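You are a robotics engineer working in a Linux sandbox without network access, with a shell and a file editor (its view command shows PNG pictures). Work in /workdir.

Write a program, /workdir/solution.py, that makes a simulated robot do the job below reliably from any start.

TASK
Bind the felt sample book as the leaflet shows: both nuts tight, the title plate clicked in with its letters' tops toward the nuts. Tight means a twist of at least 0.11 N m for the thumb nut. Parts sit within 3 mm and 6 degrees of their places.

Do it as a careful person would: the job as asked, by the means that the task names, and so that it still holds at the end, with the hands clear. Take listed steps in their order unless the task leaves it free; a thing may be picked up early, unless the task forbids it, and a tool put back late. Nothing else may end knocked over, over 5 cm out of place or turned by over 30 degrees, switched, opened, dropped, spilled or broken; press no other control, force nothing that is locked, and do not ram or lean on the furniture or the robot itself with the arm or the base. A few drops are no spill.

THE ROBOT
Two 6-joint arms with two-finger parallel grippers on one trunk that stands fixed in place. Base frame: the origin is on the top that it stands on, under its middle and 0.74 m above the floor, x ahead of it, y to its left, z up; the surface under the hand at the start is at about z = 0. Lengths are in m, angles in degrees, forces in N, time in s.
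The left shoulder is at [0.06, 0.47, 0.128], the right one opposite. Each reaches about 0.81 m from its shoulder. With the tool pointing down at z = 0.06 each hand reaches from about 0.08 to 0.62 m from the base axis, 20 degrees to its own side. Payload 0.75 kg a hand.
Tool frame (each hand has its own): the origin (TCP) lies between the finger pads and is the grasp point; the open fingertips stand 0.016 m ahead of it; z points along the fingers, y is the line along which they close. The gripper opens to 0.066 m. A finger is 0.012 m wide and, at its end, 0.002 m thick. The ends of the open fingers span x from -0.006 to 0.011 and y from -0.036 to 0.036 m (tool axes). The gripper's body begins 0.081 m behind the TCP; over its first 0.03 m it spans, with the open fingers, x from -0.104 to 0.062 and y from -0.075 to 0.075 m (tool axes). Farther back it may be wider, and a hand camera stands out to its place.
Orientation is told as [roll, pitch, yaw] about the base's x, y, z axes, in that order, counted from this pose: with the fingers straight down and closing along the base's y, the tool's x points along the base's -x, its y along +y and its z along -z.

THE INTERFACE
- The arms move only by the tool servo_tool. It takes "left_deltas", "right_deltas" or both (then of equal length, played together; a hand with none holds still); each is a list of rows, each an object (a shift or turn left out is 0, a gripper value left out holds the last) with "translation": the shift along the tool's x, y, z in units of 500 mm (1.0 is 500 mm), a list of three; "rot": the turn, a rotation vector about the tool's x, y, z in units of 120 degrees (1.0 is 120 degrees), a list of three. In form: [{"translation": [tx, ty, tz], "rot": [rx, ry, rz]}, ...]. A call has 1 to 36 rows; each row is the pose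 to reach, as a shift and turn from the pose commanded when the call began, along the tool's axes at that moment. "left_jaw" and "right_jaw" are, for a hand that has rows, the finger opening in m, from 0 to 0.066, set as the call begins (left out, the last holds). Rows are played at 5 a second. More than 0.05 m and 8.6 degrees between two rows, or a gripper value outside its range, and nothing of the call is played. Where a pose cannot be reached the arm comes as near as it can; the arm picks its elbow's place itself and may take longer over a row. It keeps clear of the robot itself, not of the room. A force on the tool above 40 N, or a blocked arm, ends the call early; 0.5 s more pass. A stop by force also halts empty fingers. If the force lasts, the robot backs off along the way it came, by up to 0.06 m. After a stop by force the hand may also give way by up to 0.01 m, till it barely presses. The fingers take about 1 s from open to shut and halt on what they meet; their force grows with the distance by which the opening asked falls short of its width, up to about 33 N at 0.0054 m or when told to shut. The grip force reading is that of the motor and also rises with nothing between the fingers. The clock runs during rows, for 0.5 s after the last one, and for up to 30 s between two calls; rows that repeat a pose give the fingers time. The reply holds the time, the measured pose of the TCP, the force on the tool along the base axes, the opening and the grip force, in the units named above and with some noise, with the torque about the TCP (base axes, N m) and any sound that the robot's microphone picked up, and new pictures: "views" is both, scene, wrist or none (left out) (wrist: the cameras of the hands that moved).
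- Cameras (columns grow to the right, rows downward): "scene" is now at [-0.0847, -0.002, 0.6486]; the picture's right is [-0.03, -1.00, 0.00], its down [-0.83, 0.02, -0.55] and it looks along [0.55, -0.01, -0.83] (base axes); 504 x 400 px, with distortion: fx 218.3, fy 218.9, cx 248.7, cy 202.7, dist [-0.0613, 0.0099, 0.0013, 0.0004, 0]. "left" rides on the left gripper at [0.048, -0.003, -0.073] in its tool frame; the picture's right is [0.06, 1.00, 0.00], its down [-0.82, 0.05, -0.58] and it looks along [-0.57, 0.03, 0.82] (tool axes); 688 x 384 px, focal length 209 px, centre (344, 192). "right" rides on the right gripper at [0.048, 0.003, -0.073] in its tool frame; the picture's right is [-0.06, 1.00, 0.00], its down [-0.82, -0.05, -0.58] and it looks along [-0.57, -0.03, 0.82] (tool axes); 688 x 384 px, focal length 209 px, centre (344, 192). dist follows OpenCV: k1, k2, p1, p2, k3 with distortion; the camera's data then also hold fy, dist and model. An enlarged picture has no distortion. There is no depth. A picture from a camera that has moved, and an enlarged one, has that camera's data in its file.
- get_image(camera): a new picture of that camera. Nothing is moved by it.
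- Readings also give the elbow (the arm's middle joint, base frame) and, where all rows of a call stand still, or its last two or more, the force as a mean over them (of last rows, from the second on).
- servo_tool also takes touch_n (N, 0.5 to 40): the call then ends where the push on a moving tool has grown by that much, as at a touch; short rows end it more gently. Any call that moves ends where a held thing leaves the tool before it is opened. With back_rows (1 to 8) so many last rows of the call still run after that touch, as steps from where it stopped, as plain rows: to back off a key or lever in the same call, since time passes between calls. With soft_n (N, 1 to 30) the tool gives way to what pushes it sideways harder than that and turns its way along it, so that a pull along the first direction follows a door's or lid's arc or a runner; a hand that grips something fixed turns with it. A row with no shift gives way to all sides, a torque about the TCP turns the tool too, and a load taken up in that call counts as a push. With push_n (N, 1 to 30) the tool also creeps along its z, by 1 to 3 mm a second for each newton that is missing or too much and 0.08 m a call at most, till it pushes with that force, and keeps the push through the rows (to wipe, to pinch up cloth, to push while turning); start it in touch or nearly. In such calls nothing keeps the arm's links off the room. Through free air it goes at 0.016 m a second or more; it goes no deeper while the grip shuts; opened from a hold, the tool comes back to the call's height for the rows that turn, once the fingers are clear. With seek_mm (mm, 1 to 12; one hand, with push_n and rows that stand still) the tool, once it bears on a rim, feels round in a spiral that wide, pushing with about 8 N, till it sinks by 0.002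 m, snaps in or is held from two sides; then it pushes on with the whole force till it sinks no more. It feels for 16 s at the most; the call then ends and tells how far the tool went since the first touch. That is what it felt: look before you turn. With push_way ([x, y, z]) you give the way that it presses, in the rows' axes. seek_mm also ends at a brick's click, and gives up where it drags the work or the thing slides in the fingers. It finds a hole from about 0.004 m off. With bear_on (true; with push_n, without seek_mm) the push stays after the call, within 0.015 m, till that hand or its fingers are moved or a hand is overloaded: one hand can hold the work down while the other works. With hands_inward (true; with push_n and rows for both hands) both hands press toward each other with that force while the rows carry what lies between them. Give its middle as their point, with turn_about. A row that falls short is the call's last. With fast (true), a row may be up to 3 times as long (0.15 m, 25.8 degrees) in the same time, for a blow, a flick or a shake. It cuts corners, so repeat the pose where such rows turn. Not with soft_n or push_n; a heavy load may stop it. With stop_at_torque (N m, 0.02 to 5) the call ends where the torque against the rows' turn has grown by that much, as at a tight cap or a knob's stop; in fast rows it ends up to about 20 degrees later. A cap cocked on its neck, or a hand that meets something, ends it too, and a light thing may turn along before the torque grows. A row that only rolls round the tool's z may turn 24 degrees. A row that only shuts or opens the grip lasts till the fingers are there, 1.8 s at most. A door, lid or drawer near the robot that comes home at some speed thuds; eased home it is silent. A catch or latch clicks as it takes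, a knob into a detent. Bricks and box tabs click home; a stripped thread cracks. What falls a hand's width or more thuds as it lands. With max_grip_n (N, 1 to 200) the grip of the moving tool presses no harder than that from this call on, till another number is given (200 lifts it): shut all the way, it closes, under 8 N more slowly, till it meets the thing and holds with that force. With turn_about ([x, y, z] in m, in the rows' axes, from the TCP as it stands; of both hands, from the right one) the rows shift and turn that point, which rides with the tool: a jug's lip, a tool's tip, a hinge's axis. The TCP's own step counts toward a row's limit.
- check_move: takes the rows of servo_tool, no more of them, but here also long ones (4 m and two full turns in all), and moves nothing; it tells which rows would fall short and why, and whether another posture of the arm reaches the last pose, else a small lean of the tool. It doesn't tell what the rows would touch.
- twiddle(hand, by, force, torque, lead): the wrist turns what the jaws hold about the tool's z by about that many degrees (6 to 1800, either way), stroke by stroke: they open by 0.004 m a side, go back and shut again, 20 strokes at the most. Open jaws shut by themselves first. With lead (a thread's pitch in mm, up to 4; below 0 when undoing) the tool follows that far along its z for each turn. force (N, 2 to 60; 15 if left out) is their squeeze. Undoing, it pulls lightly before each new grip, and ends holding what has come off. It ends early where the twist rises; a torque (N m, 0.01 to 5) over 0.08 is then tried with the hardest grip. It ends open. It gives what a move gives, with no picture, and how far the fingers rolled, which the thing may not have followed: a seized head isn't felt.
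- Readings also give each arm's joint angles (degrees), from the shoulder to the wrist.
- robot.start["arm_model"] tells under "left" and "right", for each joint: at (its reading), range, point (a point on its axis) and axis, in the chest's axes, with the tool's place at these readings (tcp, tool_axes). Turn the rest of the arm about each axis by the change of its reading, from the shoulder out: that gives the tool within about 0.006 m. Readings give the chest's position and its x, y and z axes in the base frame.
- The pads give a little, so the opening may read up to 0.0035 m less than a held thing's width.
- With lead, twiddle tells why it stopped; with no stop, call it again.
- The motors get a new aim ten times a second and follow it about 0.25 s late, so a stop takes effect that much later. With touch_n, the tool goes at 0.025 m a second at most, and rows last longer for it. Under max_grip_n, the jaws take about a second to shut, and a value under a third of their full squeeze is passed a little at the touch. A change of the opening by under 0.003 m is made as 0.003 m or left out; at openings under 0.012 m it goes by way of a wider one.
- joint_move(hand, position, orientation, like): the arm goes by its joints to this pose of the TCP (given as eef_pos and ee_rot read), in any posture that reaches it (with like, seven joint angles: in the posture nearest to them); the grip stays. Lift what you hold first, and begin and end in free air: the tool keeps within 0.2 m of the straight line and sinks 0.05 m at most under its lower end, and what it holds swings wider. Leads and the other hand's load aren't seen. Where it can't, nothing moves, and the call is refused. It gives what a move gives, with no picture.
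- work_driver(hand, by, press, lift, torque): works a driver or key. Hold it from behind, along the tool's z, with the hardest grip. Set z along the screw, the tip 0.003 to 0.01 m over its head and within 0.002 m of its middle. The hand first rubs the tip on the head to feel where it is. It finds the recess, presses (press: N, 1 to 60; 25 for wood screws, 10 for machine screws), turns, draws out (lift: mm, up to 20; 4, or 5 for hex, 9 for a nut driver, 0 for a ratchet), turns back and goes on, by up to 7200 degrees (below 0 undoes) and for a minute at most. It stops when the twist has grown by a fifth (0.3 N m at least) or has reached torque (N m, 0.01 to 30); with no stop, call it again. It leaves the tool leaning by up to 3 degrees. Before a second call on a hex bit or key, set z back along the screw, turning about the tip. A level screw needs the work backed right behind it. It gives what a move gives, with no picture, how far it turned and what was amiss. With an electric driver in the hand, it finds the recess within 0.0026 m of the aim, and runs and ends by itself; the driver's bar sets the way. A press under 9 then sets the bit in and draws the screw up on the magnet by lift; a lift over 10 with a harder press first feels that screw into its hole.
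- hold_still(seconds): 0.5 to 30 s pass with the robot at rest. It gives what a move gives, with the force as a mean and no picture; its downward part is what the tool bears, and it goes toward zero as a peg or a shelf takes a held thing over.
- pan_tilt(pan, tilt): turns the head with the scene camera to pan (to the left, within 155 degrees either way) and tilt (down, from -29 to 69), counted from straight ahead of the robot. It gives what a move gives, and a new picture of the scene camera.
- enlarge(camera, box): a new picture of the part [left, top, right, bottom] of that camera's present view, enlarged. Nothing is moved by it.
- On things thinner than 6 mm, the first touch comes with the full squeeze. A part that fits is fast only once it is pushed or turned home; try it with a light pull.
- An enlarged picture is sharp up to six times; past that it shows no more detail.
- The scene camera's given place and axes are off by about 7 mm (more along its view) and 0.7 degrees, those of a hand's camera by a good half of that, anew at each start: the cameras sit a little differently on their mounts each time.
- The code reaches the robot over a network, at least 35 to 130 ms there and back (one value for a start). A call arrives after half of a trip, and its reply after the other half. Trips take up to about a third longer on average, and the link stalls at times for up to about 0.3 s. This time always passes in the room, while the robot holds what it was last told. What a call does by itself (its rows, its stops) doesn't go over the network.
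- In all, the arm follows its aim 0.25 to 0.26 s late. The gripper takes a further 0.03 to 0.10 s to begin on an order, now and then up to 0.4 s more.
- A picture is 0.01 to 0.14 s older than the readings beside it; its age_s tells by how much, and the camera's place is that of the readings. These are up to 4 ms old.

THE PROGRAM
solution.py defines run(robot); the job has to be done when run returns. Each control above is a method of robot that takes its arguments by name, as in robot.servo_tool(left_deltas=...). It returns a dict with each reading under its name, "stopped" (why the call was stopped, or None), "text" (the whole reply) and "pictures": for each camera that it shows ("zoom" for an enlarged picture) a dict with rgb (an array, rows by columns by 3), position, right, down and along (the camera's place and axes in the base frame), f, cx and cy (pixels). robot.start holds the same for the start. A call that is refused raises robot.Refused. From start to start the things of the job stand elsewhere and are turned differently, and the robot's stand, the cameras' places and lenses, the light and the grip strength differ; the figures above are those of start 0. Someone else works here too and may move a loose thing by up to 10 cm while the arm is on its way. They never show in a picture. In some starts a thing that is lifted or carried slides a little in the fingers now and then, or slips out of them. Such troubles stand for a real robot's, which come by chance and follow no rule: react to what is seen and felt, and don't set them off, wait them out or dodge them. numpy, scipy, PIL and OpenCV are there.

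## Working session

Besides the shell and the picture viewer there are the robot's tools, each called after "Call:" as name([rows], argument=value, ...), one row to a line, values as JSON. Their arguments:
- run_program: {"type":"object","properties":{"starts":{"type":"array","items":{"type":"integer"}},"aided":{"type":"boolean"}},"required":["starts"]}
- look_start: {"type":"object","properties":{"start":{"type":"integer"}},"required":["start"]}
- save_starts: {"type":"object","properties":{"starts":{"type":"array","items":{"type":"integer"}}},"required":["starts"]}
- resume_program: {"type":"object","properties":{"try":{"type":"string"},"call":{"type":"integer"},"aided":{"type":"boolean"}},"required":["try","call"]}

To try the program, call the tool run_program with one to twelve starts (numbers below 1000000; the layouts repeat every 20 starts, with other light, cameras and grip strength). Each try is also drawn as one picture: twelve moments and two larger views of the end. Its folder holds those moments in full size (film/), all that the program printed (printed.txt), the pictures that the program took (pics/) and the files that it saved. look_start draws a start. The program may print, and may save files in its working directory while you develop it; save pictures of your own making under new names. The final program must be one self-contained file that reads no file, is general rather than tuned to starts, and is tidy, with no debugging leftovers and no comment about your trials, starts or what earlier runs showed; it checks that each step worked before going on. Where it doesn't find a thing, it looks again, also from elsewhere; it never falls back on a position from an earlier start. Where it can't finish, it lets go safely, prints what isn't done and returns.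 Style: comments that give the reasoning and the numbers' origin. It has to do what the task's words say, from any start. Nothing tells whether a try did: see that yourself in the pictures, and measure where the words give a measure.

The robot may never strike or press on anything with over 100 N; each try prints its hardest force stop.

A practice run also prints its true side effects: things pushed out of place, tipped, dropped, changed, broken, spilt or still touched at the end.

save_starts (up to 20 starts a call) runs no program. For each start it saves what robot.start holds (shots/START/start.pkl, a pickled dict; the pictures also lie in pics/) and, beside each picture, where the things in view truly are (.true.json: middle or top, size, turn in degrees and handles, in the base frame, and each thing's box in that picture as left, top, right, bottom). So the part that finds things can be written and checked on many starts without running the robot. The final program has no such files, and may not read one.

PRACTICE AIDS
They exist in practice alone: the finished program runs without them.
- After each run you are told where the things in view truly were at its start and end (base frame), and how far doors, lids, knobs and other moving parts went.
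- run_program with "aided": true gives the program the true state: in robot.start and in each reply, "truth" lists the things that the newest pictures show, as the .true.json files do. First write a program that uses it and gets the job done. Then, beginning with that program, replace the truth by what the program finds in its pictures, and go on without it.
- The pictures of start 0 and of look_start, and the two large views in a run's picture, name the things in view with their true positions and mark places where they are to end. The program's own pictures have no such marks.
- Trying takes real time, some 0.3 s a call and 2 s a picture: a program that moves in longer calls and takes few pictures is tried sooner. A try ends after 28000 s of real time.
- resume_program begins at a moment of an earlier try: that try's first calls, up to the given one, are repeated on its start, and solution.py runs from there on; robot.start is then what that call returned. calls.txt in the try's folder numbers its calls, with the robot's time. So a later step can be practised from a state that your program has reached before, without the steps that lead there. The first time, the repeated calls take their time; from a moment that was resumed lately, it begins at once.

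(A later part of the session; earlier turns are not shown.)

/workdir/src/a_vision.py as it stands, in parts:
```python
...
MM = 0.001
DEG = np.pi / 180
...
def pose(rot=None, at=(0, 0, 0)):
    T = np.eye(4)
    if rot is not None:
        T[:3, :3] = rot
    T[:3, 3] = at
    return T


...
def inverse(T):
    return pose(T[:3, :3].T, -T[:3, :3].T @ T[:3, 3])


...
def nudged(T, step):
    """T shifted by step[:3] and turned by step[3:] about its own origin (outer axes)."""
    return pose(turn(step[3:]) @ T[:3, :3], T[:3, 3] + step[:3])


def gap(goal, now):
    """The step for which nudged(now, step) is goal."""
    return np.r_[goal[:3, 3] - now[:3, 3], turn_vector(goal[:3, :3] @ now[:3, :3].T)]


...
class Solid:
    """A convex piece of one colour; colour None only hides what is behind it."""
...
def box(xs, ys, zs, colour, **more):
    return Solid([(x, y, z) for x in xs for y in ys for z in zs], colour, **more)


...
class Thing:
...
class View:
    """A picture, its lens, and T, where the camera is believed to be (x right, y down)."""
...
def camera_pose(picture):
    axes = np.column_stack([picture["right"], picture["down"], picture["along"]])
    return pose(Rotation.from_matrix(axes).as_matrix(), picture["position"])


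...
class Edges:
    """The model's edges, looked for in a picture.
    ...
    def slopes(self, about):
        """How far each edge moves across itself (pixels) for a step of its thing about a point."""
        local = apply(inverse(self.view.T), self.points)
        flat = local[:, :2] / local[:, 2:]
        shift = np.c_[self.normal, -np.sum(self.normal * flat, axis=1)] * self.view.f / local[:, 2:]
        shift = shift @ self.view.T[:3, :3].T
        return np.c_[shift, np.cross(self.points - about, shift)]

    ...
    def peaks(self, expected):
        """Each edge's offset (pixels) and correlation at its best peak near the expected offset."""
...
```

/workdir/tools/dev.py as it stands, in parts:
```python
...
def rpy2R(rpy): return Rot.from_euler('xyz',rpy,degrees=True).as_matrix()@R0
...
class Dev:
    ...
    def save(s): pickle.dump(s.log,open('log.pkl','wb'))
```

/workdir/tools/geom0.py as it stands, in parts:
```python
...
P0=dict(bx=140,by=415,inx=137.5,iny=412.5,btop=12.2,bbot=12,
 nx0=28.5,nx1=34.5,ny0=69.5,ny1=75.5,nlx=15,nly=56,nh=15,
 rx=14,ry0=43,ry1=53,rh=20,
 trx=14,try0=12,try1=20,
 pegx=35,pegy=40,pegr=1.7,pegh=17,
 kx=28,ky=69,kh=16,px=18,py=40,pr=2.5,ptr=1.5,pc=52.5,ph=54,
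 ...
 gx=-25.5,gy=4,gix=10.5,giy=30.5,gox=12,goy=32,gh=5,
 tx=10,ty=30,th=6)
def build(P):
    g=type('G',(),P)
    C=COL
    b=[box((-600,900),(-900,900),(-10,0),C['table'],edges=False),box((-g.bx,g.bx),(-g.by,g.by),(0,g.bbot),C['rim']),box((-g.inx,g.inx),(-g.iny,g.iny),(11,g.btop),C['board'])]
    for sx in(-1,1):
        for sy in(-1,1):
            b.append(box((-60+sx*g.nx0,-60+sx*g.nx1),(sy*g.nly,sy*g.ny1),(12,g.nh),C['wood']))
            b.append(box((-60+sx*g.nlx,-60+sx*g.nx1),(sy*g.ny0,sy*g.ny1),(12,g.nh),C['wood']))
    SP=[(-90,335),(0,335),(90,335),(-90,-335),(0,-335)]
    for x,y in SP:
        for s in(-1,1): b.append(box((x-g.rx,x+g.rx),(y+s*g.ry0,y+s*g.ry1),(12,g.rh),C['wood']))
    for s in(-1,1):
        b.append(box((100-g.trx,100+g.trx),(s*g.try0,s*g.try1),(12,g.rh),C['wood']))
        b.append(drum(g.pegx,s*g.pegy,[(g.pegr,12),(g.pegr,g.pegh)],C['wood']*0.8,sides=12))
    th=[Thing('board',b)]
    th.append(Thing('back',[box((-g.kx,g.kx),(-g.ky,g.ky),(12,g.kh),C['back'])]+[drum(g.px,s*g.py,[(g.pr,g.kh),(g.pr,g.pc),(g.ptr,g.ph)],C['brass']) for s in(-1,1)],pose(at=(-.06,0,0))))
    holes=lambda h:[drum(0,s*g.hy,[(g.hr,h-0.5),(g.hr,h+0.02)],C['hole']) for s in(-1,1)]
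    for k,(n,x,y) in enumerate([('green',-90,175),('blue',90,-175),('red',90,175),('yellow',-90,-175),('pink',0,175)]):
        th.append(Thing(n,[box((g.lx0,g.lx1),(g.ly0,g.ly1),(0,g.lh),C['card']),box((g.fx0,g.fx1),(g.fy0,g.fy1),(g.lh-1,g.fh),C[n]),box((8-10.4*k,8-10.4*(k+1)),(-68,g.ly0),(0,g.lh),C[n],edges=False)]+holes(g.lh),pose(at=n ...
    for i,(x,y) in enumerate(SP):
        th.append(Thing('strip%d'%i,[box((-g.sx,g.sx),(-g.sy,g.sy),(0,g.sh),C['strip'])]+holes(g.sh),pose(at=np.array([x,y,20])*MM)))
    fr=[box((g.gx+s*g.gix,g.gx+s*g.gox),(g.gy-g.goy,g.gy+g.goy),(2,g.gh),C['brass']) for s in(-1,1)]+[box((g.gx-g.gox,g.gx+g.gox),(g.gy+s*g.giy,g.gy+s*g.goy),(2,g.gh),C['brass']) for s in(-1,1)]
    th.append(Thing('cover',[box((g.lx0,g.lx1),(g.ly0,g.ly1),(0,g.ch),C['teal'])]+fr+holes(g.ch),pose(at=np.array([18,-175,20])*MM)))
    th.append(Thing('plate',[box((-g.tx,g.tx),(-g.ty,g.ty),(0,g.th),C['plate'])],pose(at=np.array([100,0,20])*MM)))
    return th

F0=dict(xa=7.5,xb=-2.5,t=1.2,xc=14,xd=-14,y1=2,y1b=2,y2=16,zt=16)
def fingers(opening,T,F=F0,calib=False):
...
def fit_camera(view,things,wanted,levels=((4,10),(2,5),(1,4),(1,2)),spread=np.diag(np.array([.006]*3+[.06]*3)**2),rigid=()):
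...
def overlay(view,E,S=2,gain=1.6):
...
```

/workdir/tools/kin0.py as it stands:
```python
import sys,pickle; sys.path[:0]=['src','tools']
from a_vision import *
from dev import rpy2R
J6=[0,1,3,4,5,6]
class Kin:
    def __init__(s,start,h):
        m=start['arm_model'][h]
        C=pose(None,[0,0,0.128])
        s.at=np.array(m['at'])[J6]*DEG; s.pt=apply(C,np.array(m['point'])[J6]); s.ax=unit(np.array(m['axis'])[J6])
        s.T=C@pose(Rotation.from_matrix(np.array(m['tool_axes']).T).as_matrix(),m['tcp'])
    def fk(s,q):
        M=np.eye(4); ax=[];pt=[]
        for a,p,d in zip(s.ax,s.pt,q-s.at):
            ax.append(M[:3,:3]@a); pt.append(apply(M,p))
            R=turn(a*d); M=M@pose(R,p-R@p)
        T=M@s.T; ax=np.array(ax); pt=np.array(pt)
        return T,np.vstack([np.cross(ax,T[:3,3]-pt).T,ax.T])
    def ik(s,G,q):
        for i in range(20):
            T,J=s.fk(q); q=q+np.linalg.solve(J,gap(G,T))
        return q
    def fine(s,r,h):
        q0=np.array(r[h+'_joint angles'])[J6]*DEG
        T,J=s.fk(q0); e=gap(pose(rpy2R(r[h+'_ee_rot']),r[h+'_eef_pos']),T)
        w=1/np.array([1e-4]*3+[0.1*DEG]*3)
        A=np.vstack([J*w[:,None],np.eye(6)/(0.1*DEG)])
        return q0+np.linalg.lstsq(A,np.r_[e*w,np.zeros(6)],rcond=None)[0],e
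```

View /workdir/pics/m.png

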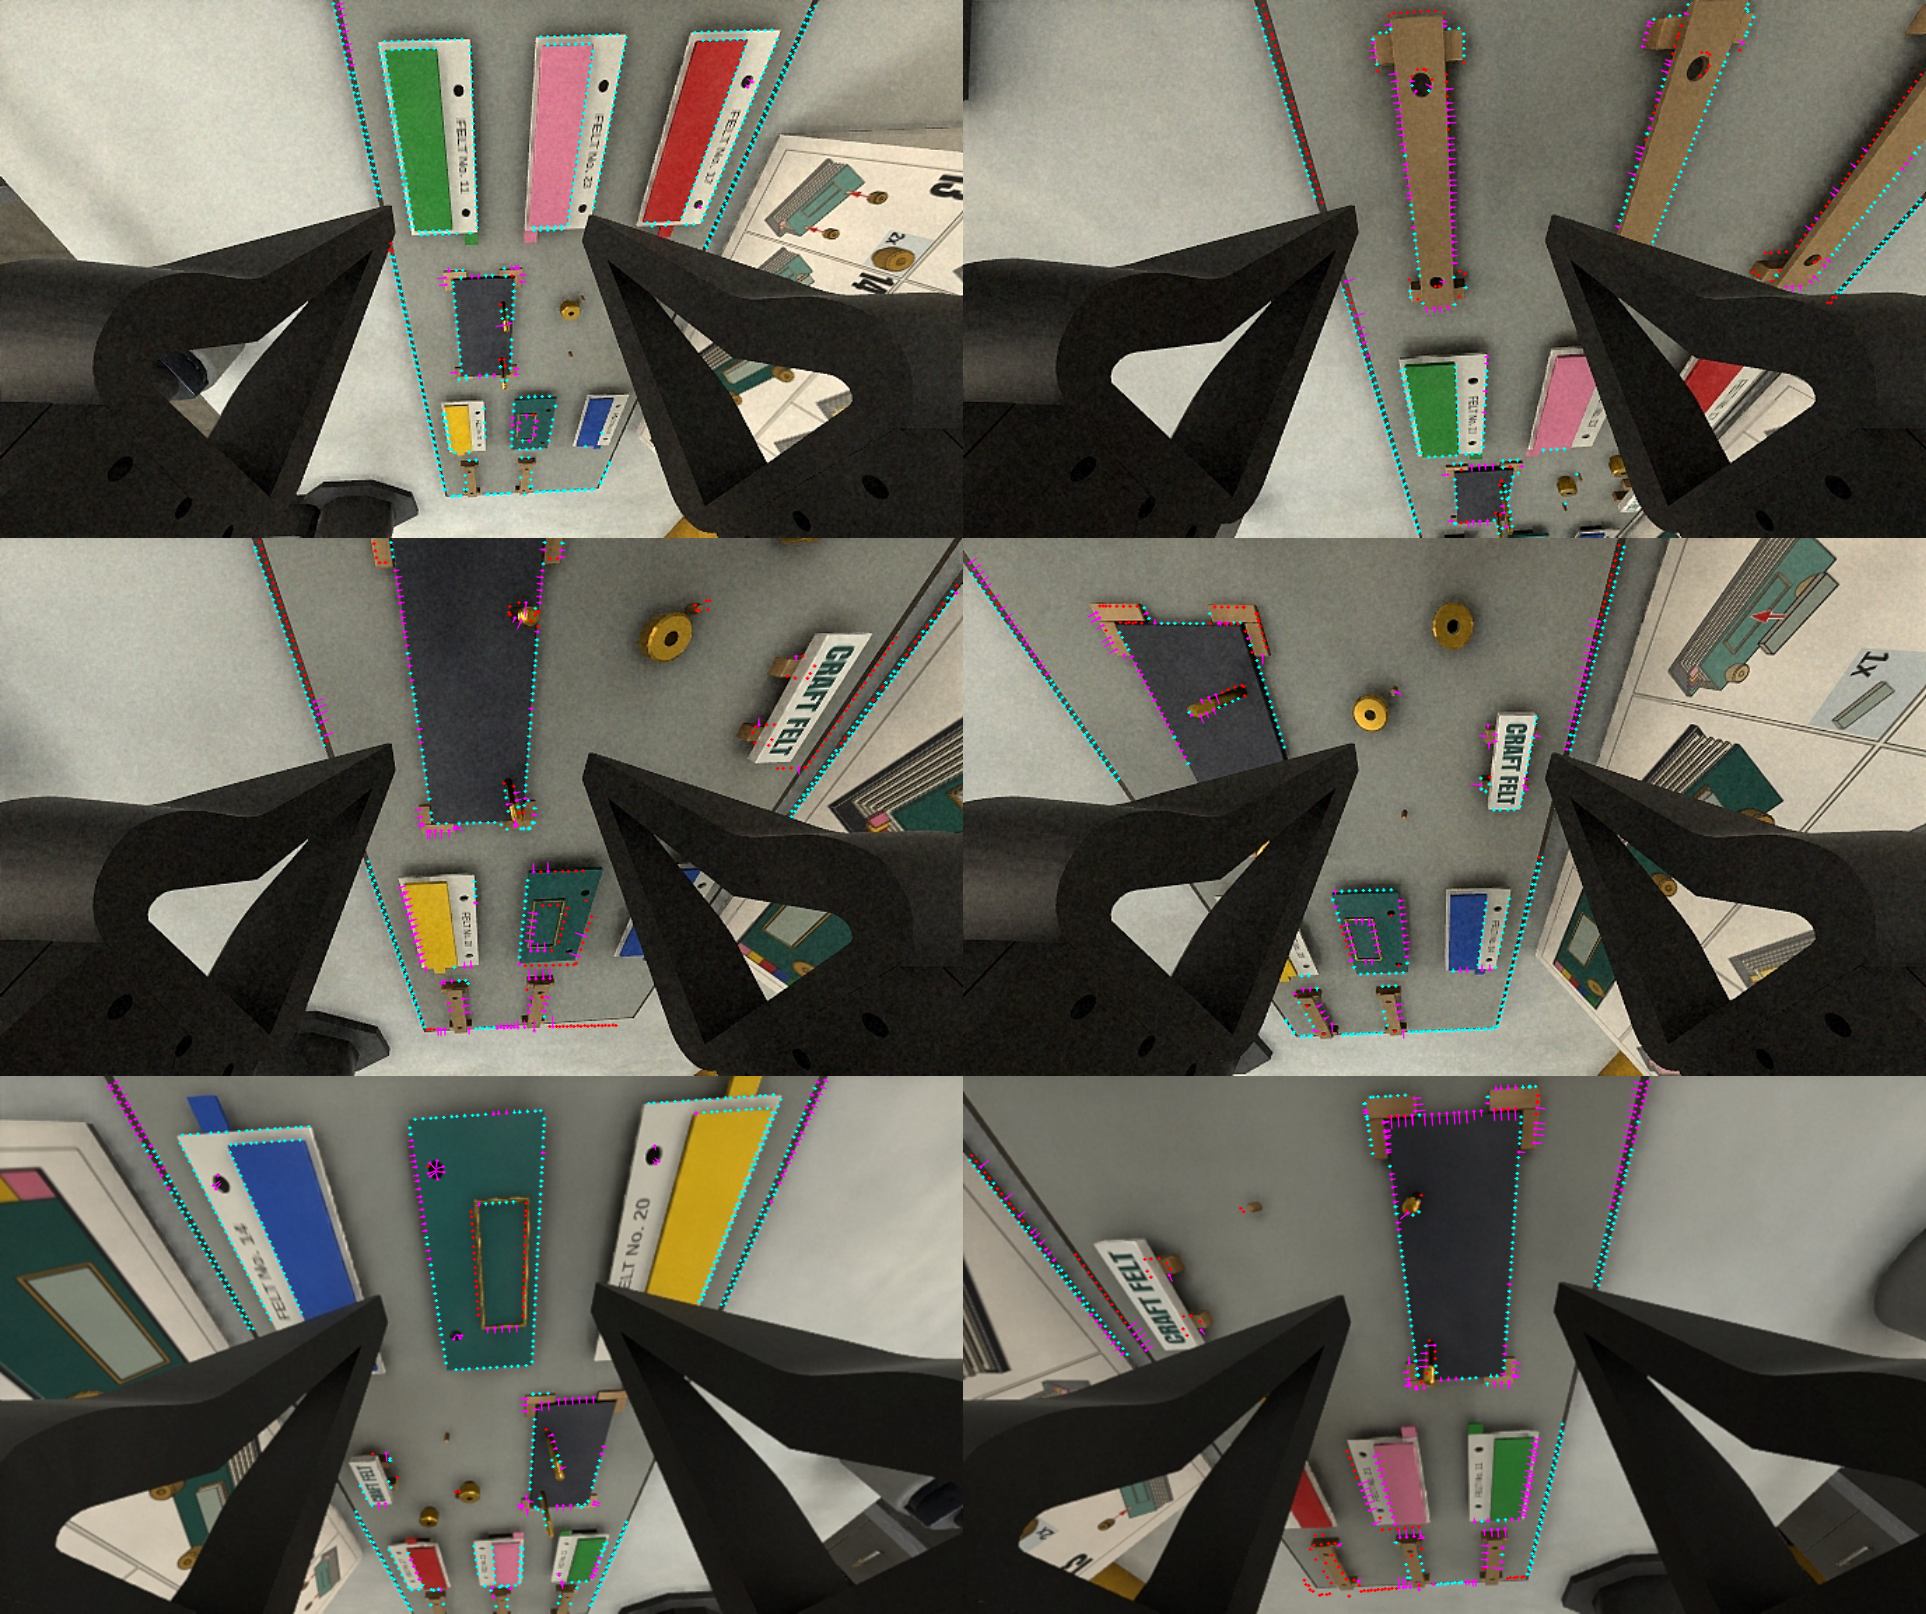

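```bash
cd /workdir; python3 - <<'EOF'
s=open('tools/geom0.py').read()
s=s.replace(" tx=10,ty=30,th=6)"," tx=10,ty=30,th=6,Lx=168,Lz=1,Ltx=358,Ltz=266,Ly0=-180,Ly1=190,cbx=0,cby=0,ccx=0,ccy=0,nx2=34.5,ny2=75.5)")
s=s.replace("""    return th
""","""    th.append(Thing('leaflet',[Solid([(x+d*0.81,y,z-d*0.58) for x,z in((g.Lx,g.Lz),(g.Ltx,g.Ltz)) for y in(g.Ly0,g.Ly1) for d in(0,1.5)],np.array([140.,136,130]))]))
    return th
""")
s=s.replace("b=[box((-600,900),(-900,900),(-10,0),C['table'],edges=False),","b=[box((-600,900),(-900,900),(-10,0),C['table'],edges=False),box((130,260),(-190,190),(-10,0.1),C['table']*0.55,edges=False),")
s=s.replace("(sy*g.nly,sy*g.ny1)","(sy*g.nly,sy*g.ny2)").replace("(-60+sx*g.nlx,-60+sx*g.nx1)","(-60+sx*g.nlx,-60+sx*g.nx2)")
s=s.replace("box((-g.kx,g.kx),(-g.ky,g.ky)","box((g.cbx-g.kx,g.cbx+g.kx),(g.cby-g.ky,g.cby+g.ky)")
s=s.replace("Thing('cover',[box((g.lx0,g.lx1),(g.ly0,g.ly1)","Thing('cover',[box((g.lx0+g.ccx,g.lx1+g.ccx),(g.ly0+g.ccy,g.ly1+g.ccy)")
open('tools/geom0.py','w').write(s)
EOF
cat > tools/ba.py <<'EOF'
from kin0 import *
import json,os
from geom0 import *
import geom0
np.set_printoptions(suppress=True,linewidth=200,precision=2)
def board_of(s):
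    d=json.load(open(f'shots/{s}/pics/000_scene.true.json'))
    return np.array([t for t in d['things'] if 'board' in t['name']][0]['centre'])*[1,1,0]
def load(run,s,sel=lambda l:True,gone=()):
    out=[];B=inverse(pose(at=board_of(s)))
    for l in pickle.load(open(f'runs/{run}/log.pkl','rb')):
        r=l['reply']
        if 'left_eef_pos' in r: last=r
        if not sel(l): continue
        for c,p in r['pictures'].items():
            h=l['args'].get('camera',c)
            if c=='scene': continue
            v=View(p,B@camera_pose(p)); v.T0=v.T.copy(); v.name=f"{run}:{l['tag']}:{c}"; v.h=h; v.s=s; v.r=last; v.gone=gone
            v.extra=[]
            if h!='scene':
                v.rel=inverse(v.T)@B@pose(rpy2R(last[h+'_ee_rot']),last[h+'_eef_pos']); v.op=last[h+'_opening']
            out.append(v)
    return out
def scene_things(v,base):
    th=[t if t.name not in v.gone else Thing('x',[box((0,1),(0,1),(-5,-4),None)]) for t in base]
    return th+([fingers(v.op,v.T@v.rel)] if v.h!='scene' else [])
def bundle(views,P,free,rounds=3,build=build,scale=1,reach=4,extra=True):
    for rd in range(rounds):
        base=build(P)
        D={}
        for k in free:
            b2=build({**P,k:P[k]+0.01})
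            D[k]=[[ (s2.corners-s1.corners)/0.01@t1.T[:3,:3].T for s1,s2 in zip(t1.solids,t2.solids)] for t1,t2 in zip(base,b2)]
        n=len(free)+3; data=[]
        for v in views:
            E=Edges(v,scene_things(v,base),range(len(base)),scale,reach)
            off,peak=E.peaks(np.zeros(len(E.index)))
            Jc=-E.slopes(v.T[:3,3]); Jp=np.zeros((len(off),n))
            for i,(ti,tag) in enumerate(zip(E.index,E.tags)):
                so,a,b=map(int,tag[:3]); t=tag[3]
                for j,k in enumerate(free):
                    c=D[k][ti][so]; Jp[i,j]=-Jc[i,:3]@(c[a]*(1-t)+c[b]*t)
            if v.h!='scene' and extra:
                Jp[:,-3]=np.sum((E.pixels-v.centre)*E.normal,1)/208.6; Jp[:,-2:]=E.normal*v.f/208.6
            data.append((Jc,Jp,off,peak))
        dp=np.zeros(n); dcs=[np.zeros(6) for v in views]
        for it in range(10):
            H=np.eye(n)/1.5**2; g=np.zeros(n); keep=[]; ms=[]
            for (Jc,Jp,off,peak),dc in zip(data,dcs):
                miss=off-Jc@dc-Jp@dp; sig=max(0.3,1.5*0.7**it)
                w=np.clip((peak-0.65)/0.2,0,1)/(1+(miss/sig/2)**2)**2/sig**2/4
                A=np.linalg.inv(Jc.T@(Jc*w[:,None])+np.diag(1/np.array([.01]*3+[.05]*3)**2)); Bm=Jc.T@(Jp*w[:,None]); gc=Jc.T@(w*off)
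                H+=Jp.T@(Jp*w[:,None])-Bm.T@A@Bm; g+=Jp.T@(w*off)-Bm.T@A@gc; keep.append((A,Bm,gc)); ms.append(np.abs(miss[peak>0.7]))
            dp=np.linalg.solve(H,g); dcs=[A@(gc-Bm@dp) for A,Bm,gc in keep]
        for v,dc in zip(views,dcs): v.T=nudged(v.T,dc)
        P={**P,**{k:P[k]+d for k,d in zip(free,dp)}}
        print('median',np.median(np.concatenate(ms)).round(3),'f,cx,cy',dp[-3:])
    sd=np.sqrt(np.diag(np.linalg.inv(H)))
    print(' '.join(f'{k}={P[k]:.2f}({s:.2f})' for k,s in zip(free,sd)))
    return P
if __name__=='__main__':
    views=load('004_start0',0)+load('006_start0',0,lambda l:l['tag'] in('s','f66'))
    base=build(P0)
    # seed the poses from a steady correction
    for v in views:
        st={'left':[2,-3,3,1.3,-2,-5],'right':[6.5,-4.3,-4.2,-2.3,1.9,0.1]}[v.h]
        v.T=nudged(v.T,np.array(st)*([MM]*3+[DEG]*3))
        E=fit_camera(v,scene_things(v,base),range(len(base)-1),rigid=[len(base)],spread=np.diag(np.array([.002]*3+[.012]*3)**2),levels=((2,6),(1,4)))
    P=bundle(views,P0,['Lx','Ly0','Ly1','Ltx'],scale=3,reach=6,rounds=3,extra=False)
    free=[k for k in P0 if k not in('bx','by','bbot','rh')]
    P=bundle(views,P,free,rounds=3,reach=5,extra=False)
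    P=bundle(views,P,free,rounds=2,reach=3)
    json.dump(P,open('tools/P.json','w'))
    for v in views: print(v.name,gap(v.T,v.T0)/([MM]*3+[DEG]*3))
    base=build(P)
    from PIL import Image
    ims=[]
    for v in views:
        if v.name.split(':',1)[1] in('e:left','h:left','h:zoom','j:zoom','p:right','q:right'):
            E=fit_camera(v,scene_things(v,base),range(len(base)),rigid=[len(base)],levels=((1,3),)); ims.append(overlay(v,E,S=1.4))
    Image.fromarray(np.vstack([np.hstack(ims[i:i+2]) for i in (0,2,4)])).save('pics/m.png')
EOF
python3 tools/ba.py
```

```text
median 0.378 f,cx,cy [0. 0. 0.]
median 0.368 f,cx,cy [0. 0. 0.]
median 0.369 f,cx,cy [0. 0. 0.]
Lx=168.15(0.08) Ly0=-179.54(1.49) Ly1=189.96(1.50) Ltx=357.99(1.50)
median 0.158 f,cx,cy [0. 0. 0.]
median 0.114 f,cx,cy [0. 0. 0.]
median 0.103 f,cx,cy [0. 0. 0.]
inx=135.95(0.03) iny=415.02(0.27) btop=12.75(0.04) nx0=28.34(0.21) nx1=35.90(0.05) ny0=69.17(0.15) ny1=76.88(0.06) nlx=14.76(0.14) nly=55.59(0.10) nh=15.04(0.10) rx=13.91(0.07) ry0=45.79(0.21) ry1=54.03(0.09) trx=14.93(0.09) try0=11.81(0.17) try1=19.93(0.22) pegx=35.01(0.12) pegy=39.92(0.09) pegr=2.04(0.06) pegh=18.68(0.24) kx=28.12(0.03) ky=69.16(0.09) kh=16.68(0.10) px=18.19(0.06) py=39.97(0.07) pr=2.28(0.03) ptr=1.83(1.31) pc=54.21(0.26) ph=54.18(0.84) lx0=-43.98(0.03) lx1=8.00(0.04) ly0=-56.98(0.08) ly1=64.84(0.08) lh=2.35(0.04) fx0=-40.90(0.04) fx1=-11.01(0.04) fy0=-52.91(0.08) fy1=61.00(0.09) fh=4.71(0.04) hr=2.87(0.05) hy=40.13(0.08) sx=8.42(0.04) sy=57.14(0.08) sh=2.77(0.07) ch=3.10(0.08) gx=-27.05(0.06) gy=3.41(0.17) gix=10.12(0.06) giy=29.68(0.17) gox=12.37(0.04) goy=33.17(0.21) gh=5.50(0.09) tx=9.81(0.06) ty=29.91(0.15) th=6.27(0.08) Lx=163.25(0.11) Lz=6.12(0.10) Ltx=358.12(1.46) Ltz=265.91(1.48) Ly0=-181.56(0.32) Ly1=191.05(0.52) cbx=0.08(0.03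) cby=-0.08(0.08) ccx=0.12(0.05) ccy=-0.01(0.04) nx2=35.85(0.10) ny2=76.87(0.08)
median 0.102 f,cx,cy [-0.34 -0.2  -0.38]
median 0.105 f,cx,cy [-0.46 -0.22 -0.46]
inx=136.00(0.03) iny=416.08(0.29) btop=12.62(0.04) nx0=28.22(0.23) nx1=35.89(0.05) ny0=69.21(0.13) ny1=76.92(0.07) nlx=14.72(0.12) nly=55.67(0.08) nh=15.03(0.10) rx=13.89(0.07) ry0=45.74(0.13) ry1=54.11(0.10) trx=14.95(0.10) try0=11.73(0.15) try1=19.87(0.14) pegx=34.97(0.14) pegy=39.86(0.08) pegr=2.02(0.07) pegh=18.89(0.30) kx=28.12(0.03) ky=69.17(0.07) kh=16.66(0.10) px=18.17(0.06) py=39.95(0.08) pr=2.30(0.03) ptr=1.83(1.50) pc=53.93(0.24) ph=54.18(1.50) lx0=-43.97(0.03) lx1=8.02(0.04) ly0=-57.02(0.09) ly1=64.88(0.09) lh=2.30(0.05) fx0=-40.90(0.04) fx1=-11.00(0.04) fy0=-52.95(0.09) fy1=61.04(0.09) fh=4.66(0.05) hr=2.89(0.06) hy=40.14(0.10) sx=8.43(0.04) sy=57.19(0.09) sh=2.73(0.07) ch=3.06(0.09) gx=-26.99(0.06) gy=3.20(0.19) gix=10.00(0.06) giy=29.48(0.19) gox=12.45(0.04) goy=33.45(0.23) gh=5.39(0.10) tx=9.82(0.06) ty=29.95(0.15) th=6.20(0.09) Lx=163.26(0.11) Lz=6.08(0.10) Ltx=358.09(1.46) Ltz=265.93(1.48) Ly0=-181.34(0.75) Ly1=191.74(0.53) cbx=0.10(0.03) cby=-0.08(0.06) ccx=0.16(0.05) ccy=-0.02(0.04) nx2=35.85(0.10) ny2=76.91(0.08)
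004_start0:a:left [ 1.03 -3.15  2.63  1.52 -2.23 -4.95]
004_start0:b:left [ 1.33 -3.87  2.38  1.27 -2.13 -5.63]
004_start0:c:left [ 1.51 -3.93  2.34  1.15 -2.   -5.96]
004_start0:d:left [ 2.71 -1.78  2.92  2.07 -1.5  -5.88]
004_start0:e:left [ 2.94 -2.36  2.89  1.95 -1.4  -6.21]
004_start0:f:left [-2.15 -3.84  2.03  0.98 -2.54 -3.93]
004_start0:g:left [-1.5  -3.97  2.4   0.94 -2.5  -4.42]
004_start0:h:left [-1.52 -4.44  2.55  0.98 -2.47 -4.63]
004_start0:h:zoom [-1.65 -4.55  2.67  0.97 -2.53 -4.62]
004_start0:i:left [-4.2  -3.7   1.49  1.54 -2.18 -3.35]
004_start0:j:left [-4.26 -3.6   1.62  1.53 -2.16 -3.34]
004_start0:j:zoom [-3.98 -3.71  1.54  1.62 -2.09 -3.35]
004_start0:k:left [-2.2  -3.89  0.01  0.44 -2.79 -4.78]
004_start0:l:left [-3.13 -5.58  4.52  0.87 -2.2  -5.88]
004_start0:l:zoom [-3.94 -6.43  4.57  1.   -2.34 -5.77]
004_start0:m:left [ 2.17 -1.75  2.85  2.04 -2.02 -4.27]
004_start0:n:right [ 6.67 -3.59 -5.31 -2.32  1.95  0.04]
004_start0:o:right [ 7.06 -4.28 -5.09 -2.29  1.97  0.14]
004_start0:p:right [ 6.67 -4.48 -5.01 -2.29  1.95  0.17]
004_start0:q:right [ 7.88 -5.35 -5.67 -2.84  1.01  0.01]
006_start0:f66:left [ 1.09 -3.62  4.36  0.19 -2.02 -5.66]
006_start0:f66:right [ 9.49 -6.12 -2.94 -3.22  0.65  0.02]
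006_start0:s:left [-0.88 -3.99  1.89  1.07 -3.04 -4.94]
```

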